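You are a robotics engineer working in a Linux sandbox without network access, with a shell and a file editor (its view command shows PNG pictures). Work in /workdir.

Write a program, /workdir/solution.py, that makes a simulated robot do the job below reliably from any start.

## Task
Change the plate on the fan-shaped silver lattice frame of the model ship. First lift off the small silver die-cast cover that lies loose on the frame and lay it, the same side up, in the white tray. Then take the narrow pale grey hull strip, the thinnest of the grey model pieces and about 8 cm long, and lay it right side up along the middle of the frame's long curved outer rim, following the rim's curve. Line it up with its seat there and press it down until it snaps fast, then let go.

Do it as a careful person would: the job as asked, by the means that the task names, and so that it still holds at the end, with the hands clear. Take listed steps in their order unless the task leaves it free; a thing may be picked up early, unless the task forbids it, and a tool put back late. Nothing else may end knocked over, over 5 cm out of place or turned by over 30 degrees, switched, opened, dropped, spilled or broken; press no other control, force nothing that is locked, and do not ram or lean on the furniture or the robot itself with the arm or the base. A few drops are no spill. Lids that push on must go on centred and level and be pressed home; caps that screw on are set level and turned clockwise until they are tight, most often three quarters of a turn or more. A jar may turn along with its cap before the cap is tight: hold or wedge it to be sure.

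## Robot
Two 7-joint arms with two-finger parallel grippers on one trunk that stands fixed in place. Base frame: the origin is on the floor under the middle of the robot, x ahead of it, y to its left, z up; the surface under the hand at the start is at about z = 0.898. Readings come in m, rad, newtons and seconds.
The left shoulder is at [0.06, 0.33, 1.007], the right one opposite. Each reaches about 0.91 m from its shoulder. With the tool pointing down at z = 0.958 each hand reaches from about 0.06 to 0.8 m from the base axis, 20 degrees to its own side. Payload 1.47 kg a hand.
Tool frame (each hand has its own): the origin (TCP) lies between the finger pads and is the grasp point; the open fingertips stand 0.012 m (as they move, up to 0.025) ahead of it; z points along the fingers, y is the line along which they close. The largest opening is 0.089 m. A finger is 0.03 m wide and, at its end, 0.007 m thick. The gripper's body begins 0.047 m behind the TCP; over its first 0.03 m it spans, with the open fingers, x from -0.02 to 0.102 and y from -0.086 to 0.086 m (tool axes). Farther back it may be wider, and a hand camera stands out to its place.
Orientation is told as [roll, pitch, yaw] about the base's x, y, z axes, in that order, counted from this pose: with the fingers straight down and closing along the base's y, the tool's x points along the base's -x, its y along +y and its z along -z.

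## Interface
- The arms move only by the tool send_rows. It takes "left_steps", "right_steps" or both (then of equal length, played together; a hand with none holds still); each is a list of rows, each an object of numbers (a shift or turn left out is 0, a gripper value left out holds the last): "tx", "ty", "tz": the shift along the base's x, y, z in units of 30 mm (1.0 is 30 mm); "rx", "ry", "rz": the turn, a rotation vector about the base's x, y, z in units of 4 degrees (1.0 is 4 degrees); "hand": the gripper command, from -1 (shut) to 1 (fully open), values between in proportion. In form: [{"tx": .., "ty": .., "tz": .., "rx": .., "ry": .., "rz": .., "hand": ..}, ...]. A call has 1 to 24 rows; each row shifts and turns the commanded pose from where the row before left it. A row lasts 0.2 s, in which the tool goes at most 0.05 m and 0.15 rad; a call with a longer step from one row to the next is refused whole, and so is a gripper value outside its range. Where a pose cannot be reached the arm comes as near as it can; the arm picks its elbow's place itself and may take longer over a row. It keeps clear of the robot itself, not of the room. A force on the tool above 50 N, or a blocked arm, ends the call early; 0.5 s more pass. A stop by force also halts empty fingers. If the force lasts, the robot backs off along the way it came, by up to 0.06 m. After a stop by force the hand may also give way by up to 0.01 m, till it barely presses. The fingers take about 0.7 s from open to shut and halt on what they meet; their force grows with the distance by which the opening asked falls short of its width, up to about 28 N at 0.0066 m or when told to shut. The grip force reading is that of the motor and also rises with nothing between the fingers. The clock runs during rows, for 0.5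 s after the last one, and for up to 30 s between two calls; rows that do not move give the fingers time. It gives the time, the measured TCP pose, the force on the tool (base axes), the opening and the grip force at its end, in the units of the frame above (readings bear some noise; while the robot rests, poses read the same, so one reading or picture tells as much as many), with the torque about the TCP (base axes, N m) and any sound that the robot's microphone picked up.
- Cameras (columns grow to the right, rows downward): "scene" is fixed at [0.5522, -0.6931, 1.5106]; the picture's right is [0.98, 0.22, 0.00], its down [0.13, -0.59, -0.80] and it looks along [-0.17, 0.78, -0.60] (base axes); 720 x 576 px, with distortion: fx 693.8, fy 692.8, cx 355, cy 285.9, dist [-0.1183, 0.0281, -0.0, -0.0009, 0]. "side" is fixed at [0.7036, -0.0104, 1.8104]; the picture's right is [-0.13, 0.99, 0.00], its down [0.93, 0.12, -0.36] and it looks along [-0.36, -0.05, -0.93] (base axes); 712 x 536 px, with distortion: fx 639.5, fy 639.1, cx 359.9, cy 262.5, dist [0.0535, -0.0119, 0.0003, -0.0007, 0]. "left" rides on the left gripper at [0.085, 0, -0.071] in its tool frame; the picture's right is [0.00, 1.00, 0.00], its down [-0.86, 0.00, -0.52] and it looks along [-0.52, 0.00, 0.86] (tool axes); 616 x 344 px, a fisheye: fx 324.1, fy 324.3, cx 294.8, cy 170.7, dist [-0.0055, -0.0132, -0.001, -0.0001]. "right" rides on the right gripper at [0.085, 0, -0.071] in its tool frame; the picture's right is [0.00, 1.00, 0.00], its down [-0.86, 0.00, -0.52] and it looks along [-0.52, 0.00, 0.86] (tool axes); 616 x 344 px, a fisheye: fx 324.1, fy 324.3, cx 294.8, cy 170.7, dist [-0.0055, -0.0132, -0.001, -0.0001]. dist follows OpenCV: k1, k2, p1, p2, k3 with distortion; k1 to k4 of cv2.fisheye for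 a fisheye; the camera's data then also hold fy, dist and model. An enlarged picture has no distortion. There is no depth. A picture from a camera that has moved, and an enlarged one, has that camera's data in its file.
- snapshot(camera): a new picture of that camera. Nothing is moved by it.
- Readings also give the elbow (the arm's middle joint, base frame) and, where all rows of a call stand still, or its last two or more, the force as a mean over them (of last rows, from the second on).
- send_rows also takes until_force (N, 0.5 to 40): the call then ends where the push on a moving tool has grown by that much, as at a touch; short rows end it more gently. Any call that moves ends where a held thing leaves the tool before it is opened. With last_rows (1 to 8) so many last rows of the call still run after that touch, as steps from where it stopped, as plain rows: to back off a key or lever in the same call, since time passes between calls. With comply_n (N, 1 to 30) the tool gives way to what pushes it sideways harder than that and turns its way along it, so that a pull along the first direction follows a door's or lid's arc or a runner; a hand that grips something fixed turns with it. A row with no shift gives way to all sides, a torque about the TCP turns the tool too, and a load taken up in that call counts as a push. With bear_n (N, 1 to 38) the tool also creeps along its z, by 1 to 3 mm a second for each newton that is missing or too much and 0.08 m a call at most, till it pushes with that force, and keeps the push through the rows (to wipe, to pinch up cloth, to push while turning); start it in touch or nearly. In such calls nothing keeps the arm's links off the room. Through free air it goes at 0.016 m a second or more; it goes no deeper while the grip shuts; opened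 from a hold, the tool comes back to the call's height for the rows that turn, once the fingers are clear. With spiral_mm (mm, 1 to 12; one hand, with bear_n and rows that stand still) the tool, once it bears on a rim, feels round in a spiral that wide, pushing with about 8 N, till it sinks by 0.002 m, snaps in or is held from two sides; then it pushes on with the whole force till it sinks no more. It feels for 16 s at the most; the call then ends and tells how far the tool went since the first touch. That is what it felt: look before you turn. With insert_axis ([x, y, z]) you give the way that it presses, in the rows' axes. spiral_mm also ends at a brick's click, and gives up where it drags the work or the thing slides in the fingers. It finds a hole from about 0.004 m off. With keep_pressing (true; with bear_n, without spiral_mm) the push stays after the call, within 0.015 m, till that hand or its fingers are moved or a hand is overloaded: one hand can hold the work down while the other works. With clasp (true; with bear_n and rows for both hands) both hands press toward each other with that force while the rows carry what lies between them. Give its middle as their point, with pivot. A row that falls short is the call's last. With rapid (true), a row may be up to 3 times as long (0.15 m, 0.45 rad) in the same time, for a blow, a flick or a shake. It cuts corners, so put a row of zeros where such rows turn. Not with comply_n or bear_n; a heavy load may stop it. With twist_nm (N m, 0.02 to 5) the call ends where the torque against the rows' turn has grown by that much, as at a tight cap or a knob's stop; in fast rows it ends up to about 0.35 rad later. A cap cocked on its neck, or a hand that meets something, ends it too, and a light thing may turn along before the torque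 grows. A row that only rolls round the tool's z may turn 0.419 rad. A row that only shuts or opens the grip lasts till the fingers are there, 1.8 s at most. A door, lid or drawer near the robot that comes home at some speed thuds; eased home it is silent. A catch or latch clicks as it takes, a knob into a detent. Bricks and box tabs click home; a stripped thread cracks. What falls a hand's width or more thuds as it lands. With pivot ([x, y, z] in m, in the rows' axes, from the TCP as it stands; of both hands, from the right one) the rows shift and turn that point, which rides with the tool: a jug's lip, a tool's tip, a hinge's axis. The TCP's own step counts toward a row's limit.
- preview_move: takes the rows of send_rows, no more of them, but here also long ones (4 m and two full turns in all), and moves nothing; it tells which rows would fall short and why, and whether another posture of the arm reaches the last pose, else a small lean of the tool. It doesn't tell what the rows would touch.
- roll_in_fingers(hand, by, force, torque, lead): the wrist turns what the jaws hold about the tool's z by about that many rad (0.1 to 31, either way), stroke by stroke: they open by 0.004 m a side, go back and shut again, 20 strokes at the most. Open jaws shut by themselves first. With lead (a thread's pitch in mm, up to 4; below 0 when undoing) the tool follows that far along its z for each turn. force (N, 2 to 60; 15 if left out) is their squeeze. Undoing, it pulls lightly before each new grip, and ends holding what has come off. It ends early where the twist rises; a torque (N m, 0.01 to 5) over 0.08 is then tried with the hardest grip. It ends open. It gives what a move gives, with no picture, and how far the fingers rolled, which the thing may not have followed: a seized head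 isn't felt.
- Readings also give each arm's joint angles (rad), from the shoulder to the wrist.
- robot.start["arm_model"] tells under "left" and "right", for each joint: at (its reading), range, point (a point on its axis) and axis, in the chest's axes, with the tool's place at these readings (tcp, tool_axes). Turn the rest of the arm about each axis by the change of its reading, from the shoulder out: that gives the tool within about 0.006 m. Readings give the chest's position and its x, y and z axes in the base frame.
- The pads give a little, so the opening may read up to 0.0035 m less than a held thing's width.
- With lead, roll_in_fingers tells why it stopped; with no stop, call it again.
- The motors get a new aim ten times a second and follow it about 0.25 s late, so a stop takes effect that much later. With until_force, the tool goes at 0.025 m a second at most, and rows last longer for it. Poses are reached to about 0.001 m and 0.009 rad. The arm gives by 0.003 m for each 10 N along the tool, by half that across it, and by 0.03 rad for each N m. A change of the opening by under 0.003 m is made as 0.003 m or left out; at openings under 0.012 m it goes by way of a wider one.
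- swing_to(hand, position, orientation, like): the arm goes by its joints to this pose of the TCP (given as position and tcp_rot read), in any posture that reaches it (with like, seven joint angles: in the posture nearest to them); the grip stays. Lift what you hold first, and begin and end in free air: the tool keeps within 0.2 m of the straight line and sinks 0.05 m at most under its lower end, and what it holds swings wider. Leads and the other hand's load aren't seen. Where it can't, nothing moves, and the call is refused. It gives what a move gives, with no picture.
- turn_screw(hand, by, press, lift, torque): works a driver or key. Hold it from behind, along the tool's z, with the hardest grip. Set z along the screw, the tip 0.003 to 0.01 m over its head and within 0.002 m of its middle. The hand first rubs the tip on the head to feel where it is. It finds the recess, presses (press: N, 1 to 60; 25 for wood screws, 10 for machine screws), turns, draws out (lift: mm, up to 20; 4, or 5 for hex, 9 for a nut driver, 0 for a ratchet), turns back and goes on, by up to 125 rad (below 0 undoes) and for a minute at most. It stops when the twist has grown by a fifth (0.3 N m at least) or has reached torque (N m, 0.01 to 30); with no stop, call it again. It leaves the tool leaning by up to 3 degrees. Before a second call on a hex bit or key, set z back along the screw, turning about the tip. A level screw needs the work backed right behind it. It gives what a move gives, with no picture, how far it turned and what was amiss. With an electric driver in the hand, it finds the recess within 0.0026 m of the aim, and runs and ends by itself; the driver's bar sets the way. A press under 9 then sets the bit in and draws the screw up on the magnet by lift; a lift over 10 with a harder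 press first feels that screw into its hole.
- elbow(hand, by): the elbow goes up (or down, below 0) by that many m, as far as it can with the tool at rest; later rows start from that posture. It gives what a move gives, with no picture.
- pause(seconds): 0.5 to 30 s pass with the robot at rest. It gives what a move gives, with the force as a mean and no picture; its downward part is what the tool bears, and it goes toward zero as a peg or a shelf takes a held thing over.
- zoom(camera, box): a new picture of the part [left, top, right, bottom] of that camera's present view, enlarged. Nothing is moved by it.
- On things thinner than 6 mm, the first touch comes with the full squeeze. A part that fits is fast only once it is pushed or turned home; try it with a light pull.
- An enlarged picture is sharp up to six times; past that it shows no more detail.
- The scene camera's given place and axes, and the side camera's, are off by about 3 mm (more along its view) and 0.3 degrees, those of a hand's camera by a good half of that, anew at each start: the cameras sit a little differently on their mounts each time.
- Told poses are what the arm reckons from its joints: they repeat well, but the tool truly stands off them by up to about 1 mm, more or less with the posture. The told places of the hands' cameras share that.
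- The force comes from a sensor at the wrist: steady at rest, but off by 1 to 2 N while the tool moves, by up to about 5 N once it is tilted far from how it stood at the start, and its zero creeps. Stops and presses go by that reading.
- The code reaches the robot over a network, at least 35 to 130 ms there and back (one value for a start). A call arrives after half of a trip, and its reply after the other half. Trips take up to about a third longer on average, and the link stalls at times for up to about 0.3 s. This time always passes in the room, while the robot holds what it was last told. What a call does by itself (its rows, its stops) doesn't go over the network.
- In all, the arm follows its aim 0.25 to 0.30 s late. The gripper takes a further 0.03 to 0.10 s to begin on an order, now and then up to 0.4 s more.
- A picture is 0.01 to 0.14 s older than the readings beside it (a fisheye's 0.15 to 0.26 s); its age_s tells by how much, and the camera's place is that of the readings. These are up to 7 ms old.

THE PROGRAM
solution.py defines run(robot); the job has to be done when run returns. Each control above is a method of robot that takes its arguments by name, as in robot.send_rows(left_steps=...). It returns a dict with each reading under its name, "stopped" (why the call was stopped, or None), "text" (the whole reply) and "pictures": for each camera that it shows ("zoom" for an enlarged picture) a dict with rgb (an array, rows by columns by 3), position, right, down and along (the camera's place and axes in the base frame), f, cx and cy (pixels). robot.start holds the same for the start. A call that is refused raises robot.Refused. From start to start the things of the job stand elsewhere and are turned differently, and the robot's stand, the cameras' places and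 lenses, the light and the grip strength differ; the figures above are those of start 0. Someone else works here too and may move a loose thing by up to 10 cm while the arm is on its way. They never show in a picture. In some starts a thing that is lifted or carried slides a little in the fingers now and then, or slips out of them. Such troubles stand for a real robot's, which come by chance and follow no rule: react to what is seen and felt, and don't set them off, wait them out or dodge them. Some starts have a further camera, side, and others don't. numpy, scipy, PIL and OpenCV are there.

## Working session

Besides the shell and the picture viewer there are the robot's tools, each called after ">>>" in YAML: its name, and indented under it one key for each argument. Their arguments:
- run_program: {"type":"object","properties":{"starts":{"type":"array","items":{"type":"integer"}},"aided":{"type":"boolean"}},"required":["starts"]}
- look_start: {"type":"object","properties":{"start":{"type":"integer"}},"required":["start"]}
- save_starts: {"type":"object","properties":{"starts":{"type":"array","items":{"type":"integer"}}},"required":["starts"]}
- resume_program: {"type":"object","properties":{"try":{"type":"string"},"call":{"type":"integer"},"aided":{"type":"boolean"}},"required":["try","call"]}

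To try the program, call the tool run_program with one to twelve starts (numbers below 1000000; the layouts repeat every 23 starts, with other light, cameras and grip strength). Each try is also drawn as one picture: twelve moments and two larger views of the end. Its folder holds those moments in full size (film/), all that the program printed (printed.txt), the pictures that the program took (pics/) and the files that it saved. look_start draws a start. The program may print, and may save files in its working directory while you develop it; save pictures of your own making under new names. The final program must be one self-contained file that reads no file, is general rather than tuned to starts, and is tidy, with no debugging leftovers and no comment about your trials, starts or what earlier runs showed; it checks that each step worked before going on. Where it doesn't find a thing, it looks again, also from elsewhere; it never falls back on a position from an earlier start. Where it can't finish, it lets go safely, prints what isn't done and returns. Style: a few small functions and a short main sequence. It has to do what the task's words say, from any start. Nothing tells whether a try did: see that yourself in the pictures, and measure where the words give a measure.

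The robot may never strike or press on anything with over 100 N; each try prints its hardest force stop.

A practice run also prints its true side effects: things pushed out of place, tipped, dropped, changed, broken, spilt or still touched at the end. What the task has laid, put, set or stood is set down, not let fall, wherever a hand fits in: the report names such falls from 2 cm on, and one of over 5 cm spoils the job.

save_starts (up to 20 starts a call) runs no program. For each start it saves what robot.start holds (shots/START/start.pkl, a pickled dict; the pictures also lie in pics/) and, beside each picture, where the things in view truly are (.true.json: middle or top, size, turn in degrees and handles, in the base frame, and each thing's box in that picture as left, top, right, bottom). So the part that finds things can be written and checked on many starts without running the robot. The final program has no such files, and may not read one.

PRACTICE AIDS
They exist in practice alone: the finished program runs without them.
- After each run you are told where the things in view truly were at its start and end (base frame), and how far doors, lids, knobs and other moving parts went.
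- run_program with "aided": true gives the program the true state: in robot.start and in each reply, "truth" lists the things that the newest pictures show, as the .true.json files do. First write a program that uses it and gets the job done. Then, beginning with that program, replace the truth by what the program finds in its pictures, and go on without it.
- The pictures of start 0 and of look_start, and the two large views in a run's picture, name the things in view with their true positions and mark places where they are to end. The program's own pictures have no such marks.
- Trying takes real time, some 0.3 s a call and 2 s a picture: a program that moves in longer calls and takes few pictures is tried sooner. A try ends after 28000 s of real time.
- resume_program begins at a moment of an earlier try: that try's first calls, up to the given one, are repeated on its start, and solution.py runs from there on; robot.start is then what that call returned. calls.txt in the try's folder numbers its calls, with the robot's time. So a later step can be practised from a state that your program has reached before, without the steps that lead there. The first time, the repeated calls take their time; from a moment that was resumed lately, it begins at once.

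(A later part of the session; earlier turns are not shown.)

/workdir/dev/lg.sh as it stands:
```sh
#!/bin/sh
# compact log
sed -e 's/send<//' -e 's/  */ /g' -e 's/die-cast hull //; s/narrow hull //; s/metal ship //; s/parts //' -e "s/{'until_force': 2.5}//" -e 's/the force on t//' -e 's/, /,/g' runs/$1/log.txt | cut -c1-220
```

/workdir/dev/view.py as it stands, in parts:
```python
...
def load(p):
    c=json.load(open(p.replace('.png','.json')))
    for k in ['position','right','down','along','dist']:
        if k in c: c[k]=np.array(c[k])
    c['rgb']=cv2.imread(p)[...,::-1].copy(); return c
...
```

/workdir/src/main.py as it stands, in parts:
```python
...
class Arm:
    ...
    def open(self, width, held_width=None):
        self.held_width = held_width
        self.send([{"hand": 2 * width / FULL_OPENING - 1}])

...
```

```bash
cd /workdir && sh dev/lg.sh 058_start7 | head -150; sh dev/lg.sh 058_start30 | head -60
```

```text
 find frame (373.7 -154.6 907.8 | -0.11 0.12 0.12) 0.78 0.55
 find frame (376.9 -148.9 908.9 | 0.02 0.12 0.02) 0.64 0.43
 find frame (375.8 -150.9 906.8 | 0.04 0.09 -0.21) 0.68 0.55
 find frame (376.8 -149.9 906.5 | -0.00 0.05 0.03) 0.84 0.53
 find tray (614.1 -104.0 918.8 | -0.02 -0.01 0.11) 0.89 0.24
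 find tray (617.6 -100.0 920.2 | -0.00 -0.07 0.03) 0.94 0.27
 1 5.9 L follow n=9 p=[329.5,449.8,1167.7] rot=[0.0,0.1,0.0] F=[0.0,-0.6,0.2] op=88.8 g=0 
 2 6.8 R open n=1 p=[360.6,-289.5,1123.0] rot=[0.1,-0.1,0.1] F=[0.2,0.1,0.1] op=88.8 g=0 
 3 9.8 R follow n=12 p=[306.3,-149.9,1057.9] rot=[0.0,-0.3,-90.1] F=[0.3,0.2,0.2] op=88.8 g=0 
 4 snapshot {'camera': 'right'}
 fit tray (617.6 -100.0 920.2 | 0.00 0.00 0.03) -> (605.9 -97.4 920.7 | -0.02 -0.02 0.22) 0.71
 find_cover (321.3 -150.5 914.0 | 0.00 0.00 0.00) ['0.94@321,-150','0.53@188,-68','0.47@245,-107']
 5 11.3 R open n=1 p=[306.6,-150.3,1058.3] rot=[0.0,-0.2,-90.0] F=[0.3,0.3,0.1] op=42.0 g=0 
 6 12.3 R follow n=2 p=[321.5,-150.4,987.6] rot=[-0.2,0.0,-90.1] F=[0.3,0.1,0.1] op=42.0 g=0 
 7 snapshot {'camera': 'right'}
 fit tray (617.6 -100.0 920.2 | 0.00 0.00 0.03) -> (602.4 -98.3 920.1 | -0.01 -0.01 -1.03) 0.34
 find_cover (320.8 -152.5 914.0 | 0.00 0.00 0.00) ['0.91@321,-152','0.57@297,-103','0.52@199,-274']
 8 13.3 R follow n=1 p=[320.8,-152.4,969.0] rot=[-0.1,0.0,-90.0] F=[-0.2,0.4,-0.1] op=42.0 g=0 
 9 14.6 R follow n=3 p=[320.5,-152.4,948.8] rot=[0.4,0.2,-90.0] F=[-0.2,0.3,0.2] op=42.0 g=0 
 10 19.5 R touch_down n=24  p=[320.5,-152.2,930.8] rot=[0.5,0.3,-90.0] F=[0.0,-0.3,2.0] op=42.0 g=0 STOP  
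 11 20.8 R touch_down n=18  p=[320.5,-152.2,930.7] rot=[0.5,0.3,-90.0] F=[0.3,0.4,0.0] op=42.0 g=0 STOP  
 12 21.6 R follow n=1 p=[320.4,-152.6,934.1] rot=[0.5,0.3,-90.0] F=[0.3,0.1,0.0] op=42.0 g=0 
 13 22.6 R open n=1 p=[320.5,-152.6,934.1] rot=[0.5,0.3,-90.0] F=[0.1,0.1,0.0] op=25.2 g=28 
 14 24.0 R follow n=4 p=[320.2,-153.0,961.6] rot=[0.6,0.3,-90.0] F=[0.5,0.2,0.0] op=0.0 g=23 STOP the held thing left the tool; the commanded pose is now the measured one 
 15 25.0 R open n=1 p=[320.1,-153.0,961.5] rot=[0.6,0.3,-90.0] F=[0.4,0.1,0.0] op=10.0 g=0 
 16 26.4 R follow n=4 p=[319.9,-152.8,976.9] rot=[0.6,0.3,-90.0] F=[0.4,0.5,0.0] op=10.0 g=0 
 17 27.3 R follow n=1 p=[320.1,-152.8,982.5] rot=[0.6,0.3,-90.0] F=[0.2,0.2,-0.1] op=10.0 g=0 
 18 snapshot {'camera': 'scene'}
 find tray (614.0 -104.0 918.7 | -0.02 -0.01 0.12) 0.89 0.16
 19 snapshot {'camera': 'right'}
 20 snapshot {'camera': 'left'}
 find tray (614.4 -97.1 920.9 | 0.09 -0.04 0.07) 0.86 0.11
 21 snapshot {'camera': 'side'}
 find tray (617.7 -99.9 920.1 | -0.01 -0.05 0.07) 0.94 0.20
 22 29.9 R open n=1 p=[320.1,-152.8,982.4] rot=[0.6,0.3,-90.0] F=[0.1,0.1,0.0] op=88.8 g=0 
 23 30.9 R follow n=2 p=[319.9,-153.2,1058.1] rot=[0.2,0.2,-90.0] F=[0.2,0.6,-0.1] op=88.8 g=0 
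 24 snapshot {'camera': 'right'}
 fit tray (617.7 -99.9 920.1 | 0.00 0.00 0.07) -> (605.9 -96.9 919.4 | 0.01 -0.00 0.33) 0.62
 find_cover (319.6 -150.3 914.0 | 0.00 0.00 -4.00) ['0.94@320,-150','0.56@246,-110','0.55@198,-68']
 25 32.4 R open n=1 p=[319.9,-153.1,1058.2] rot=[0.1,0.2,-90.0] F=[0.2,0.5,-0.2] op=42.8 g=0 
 26 33.4 R follow n=2 p=[319.8,-149.8,987.6] rot=[-0.2,-0.1,-93.9] F=[0.2,0.5,0.1] op=42.8 g=0 
 27 snapshot {'camera': 'right'}
 fit tray (617.7 -99.9 920.1 | 0.00 0.00 0.07) -> (624.2 -98.5 920.0 | 0.01 0.00 -0.74) 0.13
 find_cover (320.6 -153.8 914.0 | 0.00 0.00 -4.00) ['0.91@321,-154','0.55@186,-268','0.52@216,-53']
 28 34.5 R follow n=1 p=[320.4,-153.9,968.7] rot=[-0.2,-0.1,-93.8] F=[0.2,-0.2,-0.2] op=42.4 g=0 
 29 35.5 R follow n=2 p=[320.8,-153.7,949.9] rot=[0.0,0.0,-94.4] F=[0.0,0.1,0.0] op=42.8 g=0 
 30 40.6 R touch_down n=24  p=[321.2,-154.2,930.6] rot=[0.0,0.0,-94.4] F=[0.0,0.4,0.2] op=42.8 g=0 STOP  
 31 41.8 R touch_down n=18  p=[321.4,-154.0,930.5] rot=[0.0,0.0,-94.4] F=[0.1,0.3,0.7] op=42.4 g=0 STOP  
 32 42.6 R follow n=1 p=[321.3,-154.0,933.5] rot=[0.0,0.0,-94.3] F=[0.5,0.2,0.0] op=42.8 g=0 
 33 43.8 R open n=1 p=[320.9,-153.7,933.5] rot=[0.4,-0.1,-94.4] F=[0.5,0.1,0.1] op=25.2 g=28 
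 34 45.2 R follow n=4 p=[320.6,-154.1,961.2] rot=[0.5,-0.1,-94.4] F=[0.2,0.3,-0.1] op=0.0 g=21 STOP the held thing left the tool; the commanded pose is now the measured one 
 35 46.3 R open n=1 p=[320.6,-154.1,961.2] rot=[0.5,-0.1,-94.4] F=[0.2,0.4,0.0] op=10.0 g=0 
 36 47.8 R follow n=4 p=[320.2,-154.0,976.7] rot=[0.5,-0.1,-94.3] F=[0.1,0.5,0.0] op=10.0 g=0 
 37 48.6 R follow n=1 p=[320.0,-153.6,982.4] rot=[0.5,-0.1,-94.3] F=[0.1,0.4,0.1] op=10.0 g=0 
 38 snapshot {'camera': 'scene'}
 find tray (614.1 -104.0 918.8 | -0.02 -0.01 0.11) 0.89 0.16
 39 snapshot {'camera': 'right'}
 40 snapshot {'camera': 'left'}
 find tray (614.2 -96.7 920.9 | 0.08 -0.05 0.07) 0.85 0.12
 41 snapshot {'camera': 'side'}
 find tray (617.7 -99.9 920.1 | -0.01 -0.05 0.06) 0.94 0.21
 42 51.1 R open n=1 p=[320.2,-153.8,982.3] rot=[0.5,-0.1,-94.4] F=[0.3,0.5,0.1] op=88.8 g=0 
 43 52.1 R follow n=2 p=[320.4,-153.5,1058.5] rot=[0.0,0.0,-94.3] F=[0.2,0.2,0.5] op=88.8 g=0 
 44 snapshot {'camera': 'right'}
 fit tray (617.7 -99.9 920.1 | 0.00 0.00 0.06) -> (607.9 -97.9 920.3 | -0.01 -0.01 0.24) 0.69
 find_cover (322.5 -155.6 914.0 | 0.00 0.00 -8.00) ['0.93@323,-156','0.55@248,-109','0.50@204,-60']
 45 53.5 R open n=1 p=[320.0,-153.4,1058.4] rot=[-0.1,-0.1,-94.3] F=[0.3,0.2,0.0] op=42.4 g=0 
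 46 54.6 R follow n=2 p=[323.1,-156.6,987.5] rot=[-0.1,0.3,-97.8] F=[0.3,0.4,0.1] op=42.4 g=0 
 47 snapshot {'camera': 'right'}
 fit tray (617.7 -99.9 920.1 | 0.00 0.00 0.06) -> (623.9 -101.1 920.1 | -0.00 0.00 -0.51) 0.04
 find_cover (323.5 -154.6 914.0 | 0.00 0.00 -4.00) ['0.92@324,-155','0.58@250,-110','0.55@211,-48']
 48 55.6 R follow n=1 p=[323.2,-153.4,969.3] rot=[0.0,-0.2,-94.2] F=[0.1,0.3,0.3] op=42.4 g=0 
 49 57.0 R follow n=3 p=[323.3,-155.4,949.1] rot=[0.1,0.3,-93.8] F=[0.1,0.3,-0.2] op=42.4 g=0 
 50 61.8 R touch_down n=24  p=[323.9,-154.8,930.3] rot=[0.1,0.2,-93.8] F=[0.1,0.3,0.6] op=42.4 g=0 STOP  
 51 63.1 R touch_down n=18  p=[323.9,-155.0,930.4] rot=[0.1,0.2,-93.8] F=[0.2,0.2,0.2] op=42.4 g=0 STOP  
 52 63.9 R follow n=1 p=[323.5,-155.1,933.9] rot=[0.1,0.3,-93.8] F=[0.2,0.0,0.0] op=42.4 g=0 
 53 65.0 R open n=1 p=[323.5,-155.1,933.9] rot=[0.1,0.3,-93.8] F=[0.1,-0.1,0.1] op=25.2 g=28 
 54 66.4 R follow n=4 p=[323.6,-155.2,961.6] rot=[0.2,0.3,-93.8] F=[0.3,0.3,-0.5] op=25.2 g=27 
 55 68.4 R follow n=11 p=[324.0,-154.9,961.1] rot=[0.0,-0.2,-155.0] F=[0.2,0.2,-0.1] op=0.0 g=23 STOP the held thing left the tool; the commanded pose is now the measured one 
 56 69.4 R open n=1 p=[324.0,-155.1,961.1] rot=[0.0,-0.2,-155.0] F=[0.1,0.3,0.1] op=10.0 g=0 
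 57 70.9 R follow n=4 p=[323.6,-154.6,976.5] rot=[0.0,-0.2,-155.1] F=[0.1,0.3,-0.3] op=10.0 g=0 
 58 71.7 R follow n=1 p=[323.9,-154.6,982.7] rot=[0.0,-0.1,-155.0] F=[0.2,0.0,-0.3] op=10.0 g=0 
 59 snapshot {'camera': 'scene'}
 find tray (614.1 -104.0 918.8 | -0.02 -0.01 0.11) 0.89 0.17
 60 snapshot {'camera': 'right'}
 61 snapshot {'camera': 'left'}
 find tray (614.9 -97.5 920.5 | 0.09 -0.03 0.08) 0.84 0.28
 62 snapshot {'camera': 'side'}
 find tray (617.7 -99.9 920.1 | -0.01 -0.05 0.07) 0.94 0.22
 63 74.4 R open n=1 p=[323.8,-154.7,982.4] rot=[0.0,-0.2,-155.0] F=[0.1,0.1,-0.3] op=88.8 g=0 
 64 75.4 R follow n=2 p=[323.6,-155.0,1057.9] rot=[0.0,0.2,-155.1] F=[0.4,0.4,0.0] op=88.8 g=0 
 65 snapshot {'camera': 'right'}
 fit tray (617.7 -99.9 920.1 | 0.00 0.00 0.07) -> (617.7 -99.9 920.1 | 0.00 0.00 0.07) 0.00
 find_cover (324.9 -156.6 914.0 | 0.00 0.00 -56.00) ['0.91@325,-157','0.50@254,-145','0.47@253,-112']
 66 76.8 R open n=1 p=[323.8,-155.0,1057.9] rot=[0.0,0.1,-155.1] F=[0.3,0.3,0.0] op=42.4 g=0 
 67 77.9 R follow n=2 p=[324.6,-156.2,987.9] rot=[0.1,-0.3,-145.8] F=[0.2,0.1,0.2] op=42.0 g=0 
 68 snapshot {'camera': 'right'}
 fit tray (617.7 -99.9 920.1 | 0.00 0.00 0.07) -> (617.7 -99.9 920.1 | 0.00 0.00 0.07) 0.00
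 find_cover (319.9 -158.6 914.0 | 0.00 0.00 -52.00) ['0.90@320,-159','0.52@273,-120','0.48@194,-271']
 69 78.9 R follow n=1 p=[320.2,-158.8,969.8] rot=[-0.1,0.3,-142.1] F=[0.3,0.1,0.1] op=42.4 g=0 
 70 80.1 R follow n=3 p=[320.5,-158.4,948.7] rot=[0.1,-0.2,-142.2] F=[0.0,0.3,0.0] op=42.0 g=0 
 71 84.8 R touch_down n=24  p=[320.1,-157.9,930.3] rot=[0.1,-0.3,-142.2] F=[0.7,0.2,0.4] op=42.4 g=0 STOP  
 72 86.1 R touch_down n=18  p=[320.1,-157.9,930.3] rot=[0.1,-0.2,-142.2] F=[0.6,-0.1,0.1] op=42.4 g=0 STOP  
 73 86.9 R follow n=1 p=[319.7,-158.2,933.7] rot=[0.1,-0.2,-142.2] F=[0.4,0.1,0.1] op=42.4 g=0 
 74 88.1 R open n=1 p=[319.7,-158.1,933.6] rot=[0.1,-0.2,-142.2] F=[0.2,0.1,0.1] op=25.2 g=28 
 75 89.7 R follow n=4 p=[320.2,-158.3,960.9] rot=[0.1,-0.1,-142.2] F=[0.3,0.1,0.0] op=0.0 g=14 STOP the held thing left the tool; the commanded pose is now the measured one 
 76 90.7 R open n=1 p=[320.2,-158.3,960.8] rot=[0.1,-0.2,-142.2] F=[0.2,0.1,0.0] op=8.0 g=0 
 77 92.1 R follow n=4 p=[320.1,-158.3,976.2] rot=[0.1,-0.1,-142.2] F=[0.1,0.2,-0.1] op=8.0 g=0 
 78 93.0 R follow n=1 p=[319.8,-158.7,982.9] rot=[0.1,-0.1,-142.2] F=[0.2,0.2,-0.1] op=8.0 g=0 
 79 snapshot {'camera': 'scene'}
 find tray (614.0 -104.0 918.8 | -0.02 -0.01 0.12) 0.89 0.13
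 80 snapshot {'camera': 'right'}
 81 snapshot {'camera': 'left'}
 find tray (615.6 -98.3 920.1 | 0.06 0.01 -0.08) 0.84 0.11
 82 snapshot {'camera': 'side'}
 find tray (617.7 -99.9 920.0 | -0.01 -0.05 0.06) 0.94 0.13
 83 95.4 R open n=1 p=[319.9,-158.7,982.8] rot=[0.1,-0.2,-142.2] F=[0.3,0.0,-0.1] op=88.8 g=0 
 84 96.5 R follow n=2 p=[319.9,-158.2,1058.2] rot=[0.1,0.0,-142.2] F=[0.2,0.2,-0.1] op=88.8 g=0 
 85 snapshot {'camera': 'right'}
 fit tray (617.7 -99.9 920.0 | 0.00 0.00 0.06) -> (617.7 -99.9 920.0 | 0.00 0.00 0.06) 0.00
 find_cover (322.3 -157.7 914.0 | 0.00 0.00 -44.00) ['0.91@322,-158','0.54@250,-111','0.48@196,-179']
 86 97.9 R open n=1 p=[319.9,-158.1,1058.0] rot=[0.1,-0.2,-142.2] F=[0.3,0.3,0.0] op=42.0 g=0 
 87 98.9 R follow n=2 p=[322.0,-157.5,988.3] rot=[-0.2,0.0,-133.9] F=[0.1,0.3,0.0] op=42.0 g=0 
 88 snapshot {'camera': 'right'}
 fit tray (617.7 -99.9 920.0 | 0.00 0.00 0.06) -> (617.7 -99.9 920.0 | 0.00 0.00 0.06) 0.00
 find_cover (321.8 -159.7 914.0 | 0.00 0.00 -44.00) ['0.90@322,-160','0.59@331,-58','0.58@338,-68']
 89 100.0 R follow n=1 p=[322.1,-160.2,968.2] rot=[-0.1,0.0,-134.0] F=[0.0,-0.1,-0.2] op=42.0 g=0 
 90 101.0 R follow n=2 p=[322.2,-160.1,949.1] rot=[0.3,0.1,-134.0] F=[0.5,0.3,0.3] op=42.0 g=0 
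 91 105.8 R touch_down n=24  p=[322.3,-159.2,930.8] rot=[0.3,0.1,-134.0] F=[0.3,0.1,-0.2] op=42.4 g=0 STOP  
 92 107.0 R touch_down n=18  p=[322.3,-159.1,930.7] rot=[0.3,0.1,-134.0] F=[0.2,0.1,-0.1] op=42.4 g=0 STOP  
 93 107.8 R follow n=1 p=[322.4,-159.2,933.8] rot=[0.3,0.2,-134.0] F=[0.3,0.3,0.2] op=42.0 g=0 
 94 109.0 R open n=1 p=[322.4,-159.2,933.9] rot=[0.3,0.2,-134.0] F=[0.6,0.2,0.2] op=25.2 g=27 
 95 110.4 R follow n=4 p=[321.7,-159.5,961.2] rot=[0.3,0.2,-134.0] F=[0.4,0.1,-0.8] op=25.2 g=28 
 96 112.2 R follow n=6 p=[321.9,-159.1,960.7] rot=[0.0,0.0,-179.9] F=[0.4,0.4,-0.6] op=25.2 g=28 
 97 114.6 R follow n=13 p=[534.2,-116.5,960.7] rot=[0.1,-0.1,-179.8] F=[0.1,0.4,-0.4] op=0.0 g=14 STOP the held thing left the tool; the commanded pose is now the measured one 
 98 115.7 R open n=1 p=[534.5,-116.4,960.9] rot=[0.0,0.0,-179.8] F=[0.1,0.3,-0.3] op=8.0 g=0 
 99 117.1 R follow n=4 p=[534.2,-116.9,976.1] rot=[0.0,0.0,-179.8] F=[0.2,0.2,-0.4] op=8.0 g=0 
100 117.9 R follow n=1 p=[534.2,-116.9,982.6] rot=[0.0,0.0,-179.8] F=[0.2,0.5,0.0] op=8.0 g=0 
101 snapshot {'camera': 'scene'}
 find tray (614.4 -104.5 919.7 | 0.02 -0.02 0.19) 0.69 0.34
102 snapshot {'camera': 'right'}
103 snapshot {'camera': 'left'}
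 find tray (597.5 -79.3 919.2 | 0.06 0.01 89.99) 0.57 0.12
104 snapshot {'camera': 'side'}
105 120.7 R open n=1 p=[534.2,-116.9,982.6] rot=[0.0,0.0,-179.8] F=[0.2,0.5,0.0] op=88.8 g=0 
106 121.7 R follow n=2 p=[533.3,-117.2,1057.8] rot=[0.0,0.0,-179.8] F=[0.0,0.2,-0.6] op=88.8 g=0 
107 snapshot {'camera': 'right'}
 fit tray (614.4 -104.5 919.7 | 0.00 0.00 0.19) -> (622.8 -98.3 920.0 | -0.00 0.00 -0.11) 0.96
 find_cover (491.7 -121.9 914.0 | 0.00 0.00 -92.00) ['0.99@492,-122','0.56@525,-167','0.55@525,-74']
108 123.2 R open n=1 p=[533.8,-116.7,1058.1] rot=[0.0,0.0,-179.8] F=[0.3,0.5,-0.3] op=42.4 g=0 
 find frame (382.0 -146.1 910.3 | -0.21 -0.07 0.03) 0.73 0.45
 find frame (379.1 -149.4 905.1 | 0.04 0.14 -0.01) 0.71 0.47
 find frame (378.2 -152.7 906.7 | -0.09 0.05 0.05) 0.57 0.47
 find frame (379.1 -151.4 910.2 | 0.01 0.04 0.01) 0.42 0.41
 find tray (623.1 -97.0 923.0 | -0.04 0.01 -0.05) 0.88 0.13
 find tray (618.2 -100.4 919.4 | 0.01 0.01 179.87) 0.63 0.27
 find tray (620.2 -101.4 923.2 | -0.00 -0.13 0.08) 0.84 0.18
 1 6.2 L follow n=9 p=[330.1,449.7,1167.9] rot=[-0.1,0.1,-0.1] F=[0.3,-0.4,0.0] op=88.8 g=0 
 2 7.1 R open n=1 p=[334.6,-203.0,1136.6] rot=[0.0,0.0,0.0] F=[0.1,0.1,0.1] op=88.8 g=0 
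 3 10.1 R follow n=12 p=[312.3,-146.3,1057.5] rot=[-0.2,-0.1,-89.9] F=[0.2,0.2,0.1] op=88.8 g=0 
 4 snapshot {'camera': 'right'}
 fit tray (623.1 -97.0 923.0 | 0.00 0.00 -0.05) -> (604.2 -99.7 917.8 | 0.02 -0.02 -0.15) 0.73
 find_cover (319.0 -151.1 914.0 | 0.00 0.00 4.00) ['0.95@319,-151','0.53@187,-61','0.48@204,-66']
 5 11.6 R open n=1 p=[312.3,-146.3,1057.8] rot=[-0.2,-0.1,-90.2] F=[0.0,0.1,0.0] op=42.4 g=0 
 6 12.6 R follow n=2 p=[318.7,-151.7,988.1] rot=[0.3,0.0,-85.7] F=[0.3,0.2,0.0] op=42.4 g=0 
 7 snapshot {'camera': 'right'}
 fit tray (623.1 -97.0 923.0 | 0.00 0.00 -0.05) -> (612.3 -97.1 922.8 | 0.01 0.01 -0.21) 0.34
 find_cover (320.0 -153.1 914.0 | 0.00 0.00 0.00) ['0.95@320,-153','0.56@194,-72','0.49@250,-111']
 8 13.7 R follow n=1 p=[319.9,-152.9,968.7] rot=[0.0,0.3,-90.0] F=[-0.1,0.1,0.1] op=42.4 g=0 
 9 14.7 R follow n=2 p=[320.0,-152.7,949.2] rot=[-0.2,-0.1,-89.9] F=[0.1,0.3,0.1] op=42.4 g=0 
 10 19.4 R touch_down n=24  p=[320.4,-152.6,930.9] rot=[-0.2,-0.1,-89.9] F=[0.1,0.0,0.3] op=42.4 g=0 STOP  
 11 20.5 R touch_down n=18  p=[320.7,-152.5,931.0] rot=[-0.2,-0.1,-89.9] F=[0.0,0.1,0.4] op=42.4 g=0 STOP  
 12 21.4 R follow n=1 p=[320.2,-152.9,934.0] rot=[-0.2,-0.1,-89.9] F=[0.1,0.1,0.0] op=42.4 g=0 
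 13 22.6 R open n=1 p=[320.3,-152.8,934.1] rot=[-0.2,-0.1,-89.9] F=[0.1,-0.1,0.2] op=25.2 g=24 
 14 24.1 R follow n=4 p=[320.3,-152.4,961.4] rot=[-0.2,-0.1,-89.9] F=[0.0,0.2,-0.2] op=0.0 g=18 STOP the held thing left the tool; the commanded pose is now the measured one 
 15 25.1 R open n=1 p=[320.3,-152.3,961.3] rot=[-0.2,-0.1,-89.9] F=[-0.1,0.1,-0.2] op=10.0 g=0 
 16 26.5 R follow n=4 p=[320.4,-152.1,976.8] rot=[-0.2,-0.1,-89.9] F=[0.1,0.3,0.1] op=10.0 g=0 
 17 27.3 R follow n=1 p=[320.1,-152.3,983.0] rot=[-0.2,-0.1,-89.9] F=[-0.2,0.1,-0.2] op=10.0 g=0 
 18 snapshot {'camera': 'scene'}
 find tray (623.1 -97.0 923.0 | -0.05 0.01 -0.04) 0.88 0.09
 19 snapshot {'camera': 'right'}
 20 snapshot {'camera': 'left'}
 find tray (616.4 -97.1 922.6 | -0.18 -0.05 0.40) 0.81 0.22
 21 snapshot {'camera': 'side'}
 find tray (620.2 -101.4 923.3 | -0.00 -0.13 0.07) 0.84 0.31
 22 30.2 R open n=1 p=[320.1,-152.3,982.9] rot=[-0.2,-0.1,-89.9] F=[-0.1,0.1,-0.3] op=88.8 g=0 
 23 31.3 R follow n=2 p=[319.8,-152.5,1058.3] rot=[0.1,0.2,-89.9] F=[0.1,0.3,-0.2] op=88.8 g=0 
 24 snapshot {'camera': 'right'}
 fit tray (623.1 -97.0 923.0 | 0.00 0.00 -0.04) -> (602.4 -99.6 918.3 | 0.01 -0.00 0.10) 0.67
 find_cover (316.6 -154.3 914.0 | 0.00 0.00 0.00) ['0.96@317,-154','0.55@246,-112','0.49@195,-67']
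 25 32.8 R open n=1 p=[319.8,-152.5,1058.2] rot=[0.0,0.1,-89.9] F=[0.1,0.2,-0.1] op=42.4 g=0 
 26 33.8 R follow n=2 p=[317.4,-154.6,987.4] rot=[0.0,0.0,-89.9] F=[0.1,0.0,0.0] op=42.4 g=0 
 27 snapshot {'camera': 'right'}
 fit tray (623.1 -97.0 923.0 | 0.00 0.00 -0.04) -> (612.6 -97.0 922.8 | 0.01 0.01 -1.01) 0.25
 find_cover (317.6 -153.3 914.0 | 0.00 0.00 0.00) ['0.93@318,-153','0.58@198,-275','0.52@207,-66']
 28 34.9 R follow n=1 p=[316.9,-152.6,969.2] rot=[0.0,0.1,-89.9] F=[0.1,0.0,0.1] op=42.4 g=0 
 29 36.1 R follow n=3 p=[317.5,-154.0,949.5] rot=[0.0,0.1,-89.9] F=[-0.1,-0.1,0.0] op=42.4 g=0 
 30 40.8 R touch_down n=24  p=[318.3,-153.6,930.9] rot=[0.0,0.1,-89.9] F=[0.0,0.0,0.4] op=42.4 g=0 STOP  
 31 42.0 R touch_down n=18  p=[318.5,-153.6,930.9] rot=[0.0,0.1,-89.9] F=[-0.2,0.0,0.2] op=42.4 g=0 STOP  
 32 42.9 R follow n=1 p=[318.1,-153.7,934.0] rot=[0.0,0.1,-89.9] F=[0.1,0.0,0.0] op=42.4 g=0 
 33 44.1 R open n=1 p=[318.0,-153.7,933.9] rot=[0.0,0.1,-90.3] F=[0.2,0.2,0.1] op=25.2 g=24 
 34 45.5 R follow n=4 p=[317.5,-153.7,961.9] rot=[-0.1,-0.2,-90.4] F=[0.1,0.1,-0.6] op=25.2 g=24 
 35 48.5 R follow n=12 p=[317.2,-153.1,961.3] rot=[0.2,-0.1,-179.9] F=[0.1,0.1,0.0] op=0.0 g=19 STOP the held thing left the tool; the commanded pose is now the measured one 
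 36 49.5 R open n=1 p=[317.3,-153.2,961.6] rot=[0.2,-0.1,-179.8] F=[0.1,0.2,0.0] op=10.0 g=0 
 37 50.9 R follow n=4 p=[317.4,-153.5,976.7] rot=[0.2,0.0,-179.9] F=[0.2,0.0,-0.1] op=10.0 g=0 
 38 51.8 R follow n=1 p=[316.9,-153.7,982.5] rot=[0.2,-0.1,-179.9] F=[0.1,0.0,0.0] op=10.0 g=0 
 39 snapshot {'camera': 'scene'}
 find tray (623.1 -97.0 923.0 | -0.05 0.01 -0.04) 0.88 0.17
 40 snapshot {'camera': 'right'}
 41 snapshot {'camera': 'left'}
```

```bash
cd /workdir && sh dev/lg.sh 058_start7 | sed -n '150,230p' | grep -v snapshot | grep -v "find tray"; ls runs/058_start7 runs/058_start7/film; cat runs/058_start7/printed.txt | tail -30
```

```text
108 123.2 R open n=1 p=[533.8,-116.7,1058.1] rot=[0.0,0.0,-179.8] F=[0.3,0.5,-0.3] op=42.4 g=0 
109 124.5 R follow n=3 p=[491.9,-121.8,987.5] rot=[0.1,-0.1,177.9] F=[0.4,0.3,-0.2] op=42.4 g=0 
 fit tray (614.4 -104.5 919.7 | 0.00 0.00 0.19) -> (622.8 -98.6 920.2 | 0.00 0.01 -0.02) 0.71
 find_cover (491.2 -122.4 914.0 | 0.00 0.00 -92.00) ['0.93@491,-122','0.61@433,-97','0.60@413,-115']
111 125.6 R follow n=1 p=[491.2,-122.2,969.2] rot=[0.1,-0.2,177.9] F=[0.4,0.2,-0.1] op=42.4 g=0 
112 126.9 R follow n=3 p=[491.3,-122.2,949.6] rot=[-0.3,0.0,178.4] F=[0.3,0.4,-0.3] op=42.4 g=0 
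113 132.3 R touch_down n=24  p=[491.5,-122.8,925.2] rot=[-0.3,0.0,178.4] F=[0.2,0.3,-0.1] op=42.4 g=0 
114 134.2 R touch_down n=13  p=[491.7,-122.5,921.4] rot=[-0.3,0.0,178.4] F=[0.0,0.2,0.1] op=42.8 g=0 STOP  
115 135.5 R touch_down n=9  p=[491.7,-122.5,921.4] rot=[-0.3,0.0,178.4] F=[-0.1,0.2,0.4] op=42.8 g=0 STOP  
116 136.3 R follow n=1 p=[491.4,-122.6,924.5] rot=[-0.4,0.0,178.4] F=[0.3,0.1,0.0] op=42.4 g=0 
117 137.9 R open n=1 p=[491.5,-122.6,924.6] rot=[-0.4,0.0,178.4] F=[0.4,-0.1,0.0] op=24.8 g=28 
118 139.3 R follow n=4 p=[491.5,-122.6,952.1] rot=[-0.4,0.0,178.4] F=[-0.1,0.2,-0.7] op=24.8 g=28 
119 140.1 R follow n=1 p=[491.5,-122.3,951.8] rot=[0.3,0.3,180.0] F=[0.3,0.4,-0.5] op=24.8 g=28 
120 141.6 R follow n=5 p=[597.6,-108.2,951.6] rot=[0.1,-0.2,180.0] F=[0.2,0.2,-0.4] op=11.2 g=0 STOP the held thing left the tool; the commanded pose is now the measured one 
121 142.6 R open n=1 p=[597.5,-108.0,951.2] rot=[0.1,0.0,180.0] F=[0.2,0.3,0.1] op=20.8 g=0 
122 144.0 R follow n=4 p=[597.5,-108.0,967.3] rot=[0.0,0.0,180.0] F=[0.1,0.3,-0.2] op=20.8 g=0 
123 144.9 R follow n=1 p=[596.9,-108.4,982.4] rot=[0.1,0.0,180.0] F=[0.3,0.5,-0.3] op=20.8 g=0 
128 147.0 R follow n=2 p=[597.7,-108.7,1047.6] rot=[0.1,0.0,180.0] F=[0.3,0.6,-0.4] op=20.8 g=0 
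129 152.2 R follow n=23 p=[330.9,-448.0,1167.6] rot=[0.1,-0.5,0.4] F=[0.3,0.9,-0.2] op=20.8 g=0 
134 154.8 R open n=1 p=[330.7,-448.6,1167.8] rot=[0.0,-0.5,0.1] F=[0.2,0.7,-0.1] op=88.4 g=0 
135 158.7 R follow n=12 p=[596.7,-109.3,1059.5] rot=[0.1,0.1,0.0] F=[0.4,0.5,0.1] op=88.4 g=0 
 fit tray (645.1 -98.9 920.5 | 0.00 0.00 -1.34) -> (647.3 -97.4 921.2 | -0.00 0.02 -1.55) 0.91
 find_cover (701.4 -116.4 914.0 | 0.00 0.00 180.00) ['0.80@715,-199','0.80@703,-146','0.78@701,-116']
137 160.9 R open n=1 p=[597.1,-108.5,1058.4] rot=[0.1,0.1,0.0] F=[0.1,0.3,0.1] op=42.0 g=0 
138 164.1 R follow n=12 p=[701.6,-116.7,987.2] rot=[0.0,0.3,-90.1] F=[-0.2,0.4,-0.2] op=42.0 g=0 
 fit tray (645.1 -98.9 920.5 | 0.00 0.00 -1.34) -> (649.0 -95.6 920.1 | -0.04 0.02 -1.58) 0.87
 find_cover None ['0.63@705,-217','0.58@591,-91','0.58@590,-124']
140 165.3 R open n=1 p=[701.5,-116.8,987.4] rot=[0.0,0.3,-90.1] F=[-0.1,0.1,-0.1] op=50.8 g=0 
141 166.7 R follow n=3 p=[701.3,-117.0,1002.8] rot=[0.0,0.3,-90.0] F=[-0.2,0.6,-0.1] op=50.8 g=0 
146 169.1 R open n=1 p=[701.2,-117.0,1002.8] rot=[0.0,0.3,-90.1] F=[-0.2,0.6,-0.3] op=88.8 g=0 
147 170.1 R follow n=2 p=[700.5,-117.1,1013.9] rot=[0.5,0.1,-90.1] F=[0.0,0.6,-0.2] op=88.8 g=0 
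 fit tray (648.9 -95.6 920.8 | 0.00 0.00 -1.38) -> (649.0 -95.6 921.1 | -0.01 0.01 -1.45) 0.93
 find_cover (718.8 -195.5 914.0 | 0.00 0.00 -96.00) ['0.77@719,-195','0.73@713,-221','0.57@696,-218']
149 171.6 R open n=1 p=[700.4,-117.0,1013.5] rot=[0.4,0.0,-90.0] F=[0.1,0.3,0.0] op=42.4 g=0 
150 174.4 R follow n=11 p=[718.5,-195.2,988.2] rot=[-0.1,0.1,-5.8] F=[0.3,0.5,-0.2] op=42.0 g=0 
 fit tray (648.9 -95.6 920.8 | 0.00 0.00 -1.38) -> (647.1 -97.4 920.3 | -0.01 0.01 -1.44) 0.97
 find_cover (713.8 -199.0 914.0 | 0.00 0.00 -96.00) ['0.79@714,-199','0.66@711,-224','0.58@813,-311']
152 175.5 R follow n=1 p=[714.7,-199.1,969.3] rot=[-0.2,0.1,-5.9] F=[0.0,0.5,0.2] op=42.0 g=0 
153 176.7 R follow n=3 p=[713.4,-198.9,949.1] rot=[0.3,-0.1,-6.4] F=[0.1,0.4,-0.2] op=42.0 g=0 
154 178.7 R touch_down n=24  p=[713.4,-199.1,943.6] rot=[0.3,0.0,-6.5] F=[0.0,0.4,1.0] op=42.4 g=0 STOP  
155 180.0 R touch_down n=24  p=[713.4,-199.2,943.6] rot=[0.3,0.0,-6.5] F=[0.0,0.4,1.0] op=42.4 g=0 STOP  
156 180.8 R follow n=1 p=[713.4,-199.1,946.9] rot=[0.3,-0.1,-6.5] F=[0.1,0.5,0.0] op=42.4 g=0 
157 182.1 R open n=1 p=[713.4,-199.1,946.7] rot=[0.3,-0.1,-6.5] F=[0.1,0.4,-0.2] op=0.0 g=21 
158 183.1 R open n=1 p=[713.4,-199.1,946.7] rot=[0.3,-0.1,-6.5] F=[0.3,0.5,-0.1] op=10.0 g=0 
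159 184.5 R follow n=4 p=[713.0,-199.4,961.7] rot=[0.3,-0.1,-6.5] F=[0.3,0.5,-0.1] op=10.0 g=0 
160 185.5 R follow n=1 p=[712.7,-199.0,982.9] rot=[0.3,-0.1,-6.5] F=[0.1,0.8,0.3] op=10.0 g=0 
Not done: laying the cover in the tray and snapping the strip onto the rim (it kept getting away from the fingers).
161 186.9 R follow n=2 p=[712.7,-199.3,1032.1] rot=[0.3,-0.1,-6.3] F=[0.0,0.6,0.0] op=10.0 g=0 
162 187.8 R follow n=1 p=[711.6,-199.4,1034.3] rot=[0.3,-0.1,-6.5] F=[0.2,0.8,0.0] op=10.0 g=0 
163 188.6 R follow n=1 p=[710.2,-199.9,1038.0] rot=[0.3,-0.1,-6.5] F=[0.1,0.6,0.1] op=10.0 g=0 
164 192.1 R follow n=12 p=[329.9,-449.8,1166.5] rot=[0.2,0.0,0.2] F=[0.0,0.3,-0.1] op=10.0 g=0 
runs/058_start7:
calls.txt
film
film.png
log.txt
pics
printed.txt
solution.py

runs/058_start7/film:
00_0s.png
01_19s.png
02_32s.png
03_46s.png
04_62s.png
05_77s.png
06_93s.png
07_112s.png
08_132s.png
09_145s.png
10_167s.png
11_192s.png
Not done: laying the cover in the tray and snapping the strip onto the rim (it kept getting away from the fingers).
slips 6
```

```bash
cd /workdir && cat shots/0/pics/000_side.true.json 2>/dev/null | head -80 || ls shots
```

```text
{"time_s": 0.0, "things": [{"name": "die-cast hull cover", "centre": [0.451, -0.101, 0.912], "size": [0.088, 0.026, 0.011], "yaw": -90.0, "tilt": 0, "foot_top_z": [0.907, 0.918], "box": [289, 301, 357, 325]}, {"name": "parts tray", "top": [0.62, -0.05, 0.903], "size": [0.144, 0.104], "yaw": -90.0}, {"name": "metal ship frame", "centre": [0.42, -0.1, 0.903], "size": [0.289, 0.188, 0.012], "yaw": -90.0, "tilt": 0, "foot_top_z": [0.898, 0.909], "box": [221, 235, 420, 362]}, {"name": "narrow hull strip", "centre": [0.349, 0.148, 0.899], "size": [0.074, 0.01, 0.003], "yaw": -90.0, "tilt": 0, "foot_top_z": [0.897, 0.901], "box": [471,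 271, 520, 280]}, {"name": "port frame screw", "centre": [0.339, -0.056, 0.913], "moves": "turns", "axis": [0.0, 0.0, -1.0], "pivot": [0.339, -0.056, 0.912], "now": -0.0, "shut_open": [0.0, 3240.0]}, {"name": "starboard frame screw", "centre": [0.339, -0.144, 0.913], "moves": "turns", "axis": [0.0, 0.0, -1.0], "pivot": [0.339, -0.144, 0.912], "now": -0.0, "shut_open": [0.0, 3240.0]}, {"name": "tweezers", "centre": [0.596, 0.08, 0.905], "size": [0.108, 0.001, 0.01], "yaw": -21.0, "tilt": 1, "foot_top_z": [0.899, 0.91], "box": [419, 400, 455, 472]}, {"name": "tweezers leg", "centre": [0.591, 0.088, 0.905], "moves": "turns", "axis": [0.01, 0.0, -1.0], "pivot": [0.546, 0.101, 0.904], "now": -0.0, "shut_open": [0.0, 5.0], "box": [426, 400, 455, 476]}, {"name": "phone", "centre": [0.595, 0.243, 0.906], "size": [0.083, 0.172, 0.012], "yaw": -96.0, "tilt": 0, "foot_top_z": [0.9, 0.912], "box": [519, 384, 596, 526]}, {"name": "remote number 9 key", "centre": [0.651, 0.16, 0.917], "handles": [[0.651, 0.16, 0.918]], "moves": "slides", "axis": [0.0, 0.0, -1.0], "now": -0.0, "shut_open": [0.0, 0.001], "box": [491, 482, 499, 490]}, {"name": "remote number 8 key", "centre": [0.654, 0.17, 0.917], "handles": [[0.654, 0.17, 0.918]], "moves": "slides", "axis": [0.0, 0.0, -1.0], "now": -0.0, "shut_open": [0.0, 0.001], "box": [500, 486, 507, 493]}, {"name": "strip of black tape", "centre": [0.549, -0.211, 0.9], "size": [0.156, 0.022, 0.0], "yaw": -90.0, "tilt": 0, "foot_top_z": [0.9, 0.901], "box": [179, 359, 291, 389]}, {"name": "remote number 6 key", "centre": [0.661, 0.157, 0.917], "handles": [[0.661, 0.157, 0.918]], "moves": "slides", "axis": [0.0, 0.0, -1.0], "now": -0.0, "shut_open": [0.0, 0.001], "box": [489, 491, 496, 497]}, {"name": "remote number 7 key", "centre": [0.657, 0.181, 0.917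], "handles": [[0.657, 0.181, 0.918]], "moves": "slides", "axis": [0.0, 0.0, -1.0], "now": -0.0, "shut_open": [0.0, 0.001], "box": [507, 490, 515, 497]}, {"name": "measuring cup", "centre": [0.664, 0.11, 0.916], "size": [0.044, 0.043, 0.033], "yaw": -90.0, "tilt": 0, "foot_top_z": [0.9, 0.933], "box": [441, 472, 475, 509]}, {"name": "remote number 5 key", "centre": [0.664, 0.167, 0.917], "handles": [[0.664, 0.167, 0.918]], "moves": "slides", "axis": [0.0, 0.0, -1.0], "now": -0.0, "shut_open": [0.0, 0.001], "box": [496, 494, 504, 501]}]}
```

View /workdir/runs/058_start7/film.png

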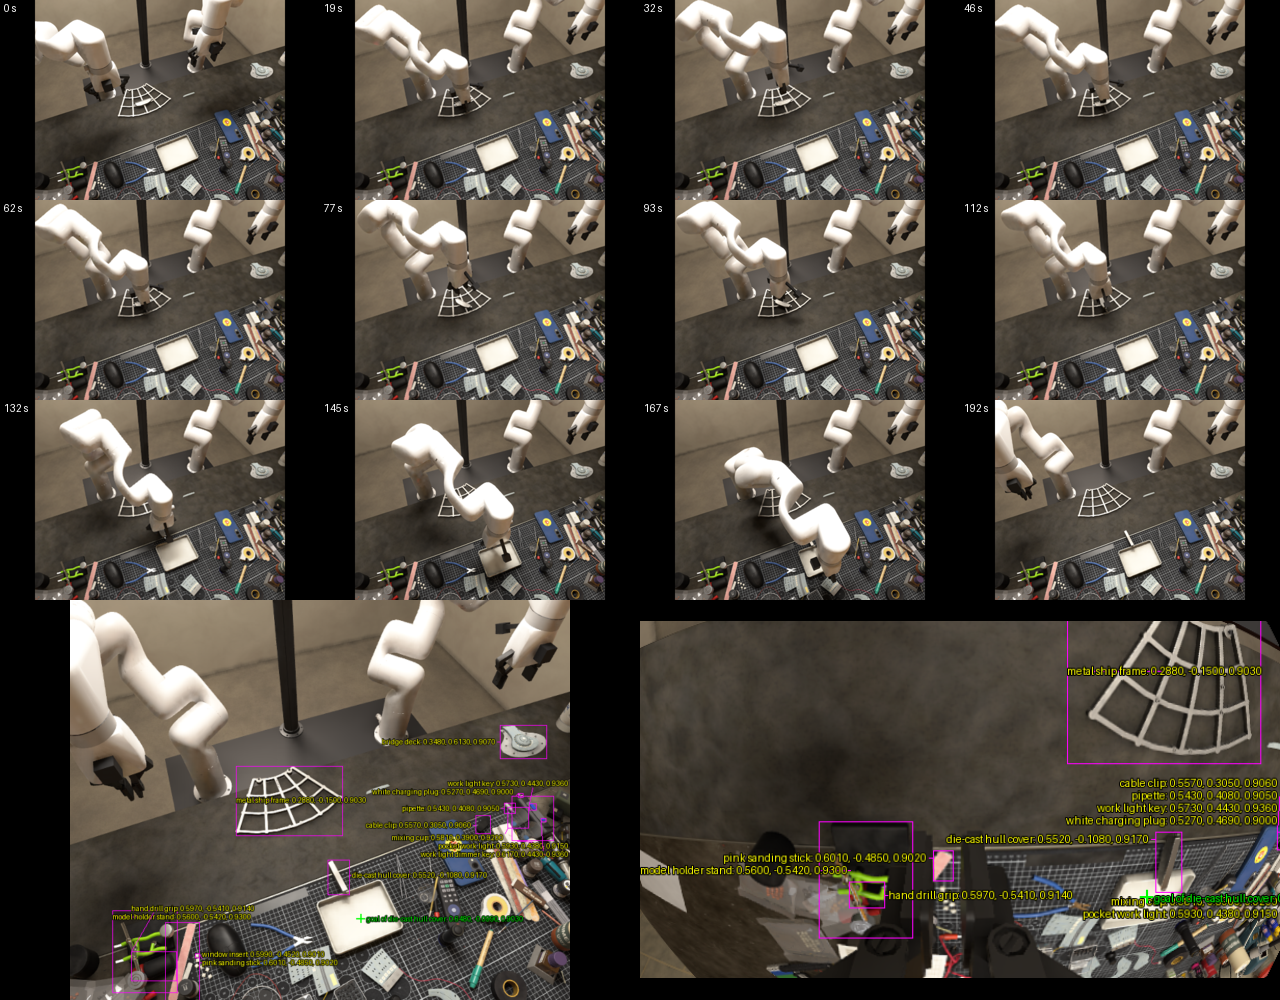

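```bash
cd /workdir && ls runs/058_start7/pics | grep png | tail -22; ls runs/058_start30/pics | grep png | sed -n '10,24p'
```

```text
117_scene.png
118_right.png
119_left.png
120_side.png
123_right.png
127_right.png
143_scene.png
144_right.png
145_left.png
146_side.png
149_scene.png
150_right.png
151_left.png
152_side.png
155_right.png
159_right.png
162_scene.png
163_right.png
164_left.png
165_side.png
168_right.png
171_right.png
025_side.png
028_right.png
032_right.png
046_scene.png
047_right.png
048_left.png
049_side.png
052_right.png
054_right.png
057_right.png
059_right.png
062_right.png
```

```bash
cd /workdir && ls shots && cat > dev/t_corridor.py <<'E'
import json,glob,numpy as np,os
for s in sorted(map(int,os.listdir('shots'))):
    T={}
    for f in glob.glob(f'shots/{s}/pics/*.true.json'):
        for t in json.load(open(f))['things']: T[t['name']]=t
    c=np.array(T['die-cast hull cover']['centre'][:2]); tr=np.array(T['parts tray']['top'][:2]); u=(tr-c)/np.linalg.norm(tr-c); L=np.linalg.norm(tr-c); v=np.array([-u[1],u[0]])
    out=[]
    for n,t in T.items():
        if 'foot_top_z' not in t or n in('die-cast hull cover','metal ship frame') : continue
        yaw=np.radians(t.get('yaw',0)); R=np.array([[np.cos(yaw),-np.sin(yaw)],[np.sin(yaw),np.cos(yaw)]])
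        g=np.stack(np.meshgrid(*[np.linspace(-.5,.5,9)*t['size'][i] for i in (0,1)]),-1).reshape(-1,2)@R.T+t['centre'][:2]
        a=(g-c)@u; b=(g-c)@v; m=(a>0)&(a<L-0.05)
        if m.any() and np.abs(b[m]).min()<0.06: out.append('%s side %.0f top %.0f'%(n,np.abs(b[m]).min()*1000,(t['foot_top_z'][1]-0.898)*1000))
    print(s,c,tr,out)
E
python3 dev/t_corridor.py
```

```text
0
1
10
11
2
3
4
5
6
7
8
9
0 [ 0.451 -0.101] [ 0.62 -0.05] ['strip of black tape side 56 top 3']
1 [ 0.513 -0.051] [0.72 0.  ] []Traceback (most recent call last):
  File "/workdir/dev/t_corridor.py", line 6, in <module>
    c=np.array(T['die-cast hull cover']['centre'][:2]); tr=np.array(T['parts tray']['top'][:2]); u=(tr-c)/np.linalg.norm(tr-c); L=np.linalg.norm(tr-c); v=np.array([-u[1],u[0]])
                                                                    ~~~~~~~~~~~~~~~^^^^^^^
KeyError: 'top'
```

```bash
cd /workdir && sed -i "s/T\['parts tray'\]\['top'\]/T['parts tray'].get('top',T['parts tray'].get('centre'))/; s/if 'foot_top_z' not in t or n in('die-cast hull cover','metal ship frame')/if 'foot_top_z' not in t or n in('die-cast hull cover','metal ship frame','parts tray')/" dev/t_corridor.py && python3 dev/t_corridor.py; cat dev/slides.py | head -30
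```

```text
0 [ 0.451 -0.101] [ 0.62 -0.05] ['strip of black tape side 56 top 3']
1 [ 0.513 -0.051] [0.72 0.  ] []
2 [ 0.421 -0.193] [ 0.67 -0.05] []
3 [ 0.511 -0.101] [ 0.72 -0.05] []
4 [ 0.421 -0.161] [0.67 0.  ] ['strip of black tape side 25 top 3']
5 [ 0.496 -0.051] [0.67 0.  ] ['strip of black tape side 57 top 3']
6 [ 0.503 -0.101] [ 0.67 -0.05] ['strip of black tape side 55 top 3']
7 [ 0.319 -0.151] [ 0.62 -0.1 ] []
8 [0.421 0.002] [0.67 0.  ] []
9 [ 0.48  -0.101] [ 0.67 -0.05] ['strip of black tape side 59 top 3']
10 [ 0.458 -0.051] [0.67 0.  ] []
11 [ 0.421 -0.169] [ 0.67 -0.05] ['strip of black tape side 40 top 3']
import re,glob,numpy as np,sys
from scipy.spatial.transform import Rotation as R
for f in sorted(glob.glob('/workdir/runs/*/log.txt')):
    L=open(f).read().splitlines()
    if not any('TRUE' in l for l in L): continue
    T={}; held=None; out=[]; i=0; recs=[]
    for l in L:
        m=re.match(r'\s*TRUE (.*?) \(\[(.*?)\], (.*?), (.*?)\)',l)
        if m and m[1]!='parts tray':
            T[m[1].split()[-1]]=np.array(eval(m[2]))*1000
            if recs: recs[-1]['T']=dict(T)
            continue
        m=re.match(r'\s*(\d+) +([\d.]+) ([LR]) (\S+) .*p=(\[.*?\]) rot=(\[.*?\]).* op=([\d.]+) g=(\d+)(.*)',l)
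        if m: recs.append(dict(n=int(m[1]),t=float(m[2]),w=m[4],p=np.array(eval(m[5])),r=R.from_euler('xyz',eval(m[6]),degrees=True),op=float(m[7]),g=int(m[8]),rest=m[9],T=dict(T)))
    for r in recs:
        if 'open' in r['w']:
            if held: out.append(held['s']+'%.0fs'%(r['t']-held['t']))
            held=None
            k='cover' if 23<r['op']<27 else 'strip' if 7<r['op']<11 else None
            if k and r['g']>10 and k in r['T']:
                held=dict(k=k,rel=r['r'].inv().apply(r['T'][k]-r['p']),t=r['t'],s=k[0]+('P' if abs(r['r'].as_euler('xyz')[1])>1 else '')+':',op=r['op'])
        elif held:
            rel=r['r'].inv().apply(r['T'][held['k']]-r['p']); d=rel-held['rel']
            if abs(r['op']-held['op'])>2: out.append(held['s']+'LOST@%.0f'%(r['t']-held['t'])); held=None
            elif np.linalg.norm(d)>2.5 and 'P' not in held['s']: held['s']+='slide%s@%.0f '%(np.round(d).astype(int).tolist(),r['t']-held['t']); held['rel']=rel
    s=' | '.join(out).replace(', ',',')
    if 'LOST' in s or 'slide' in s: print(f.split('/')[-2],s[:420])
```

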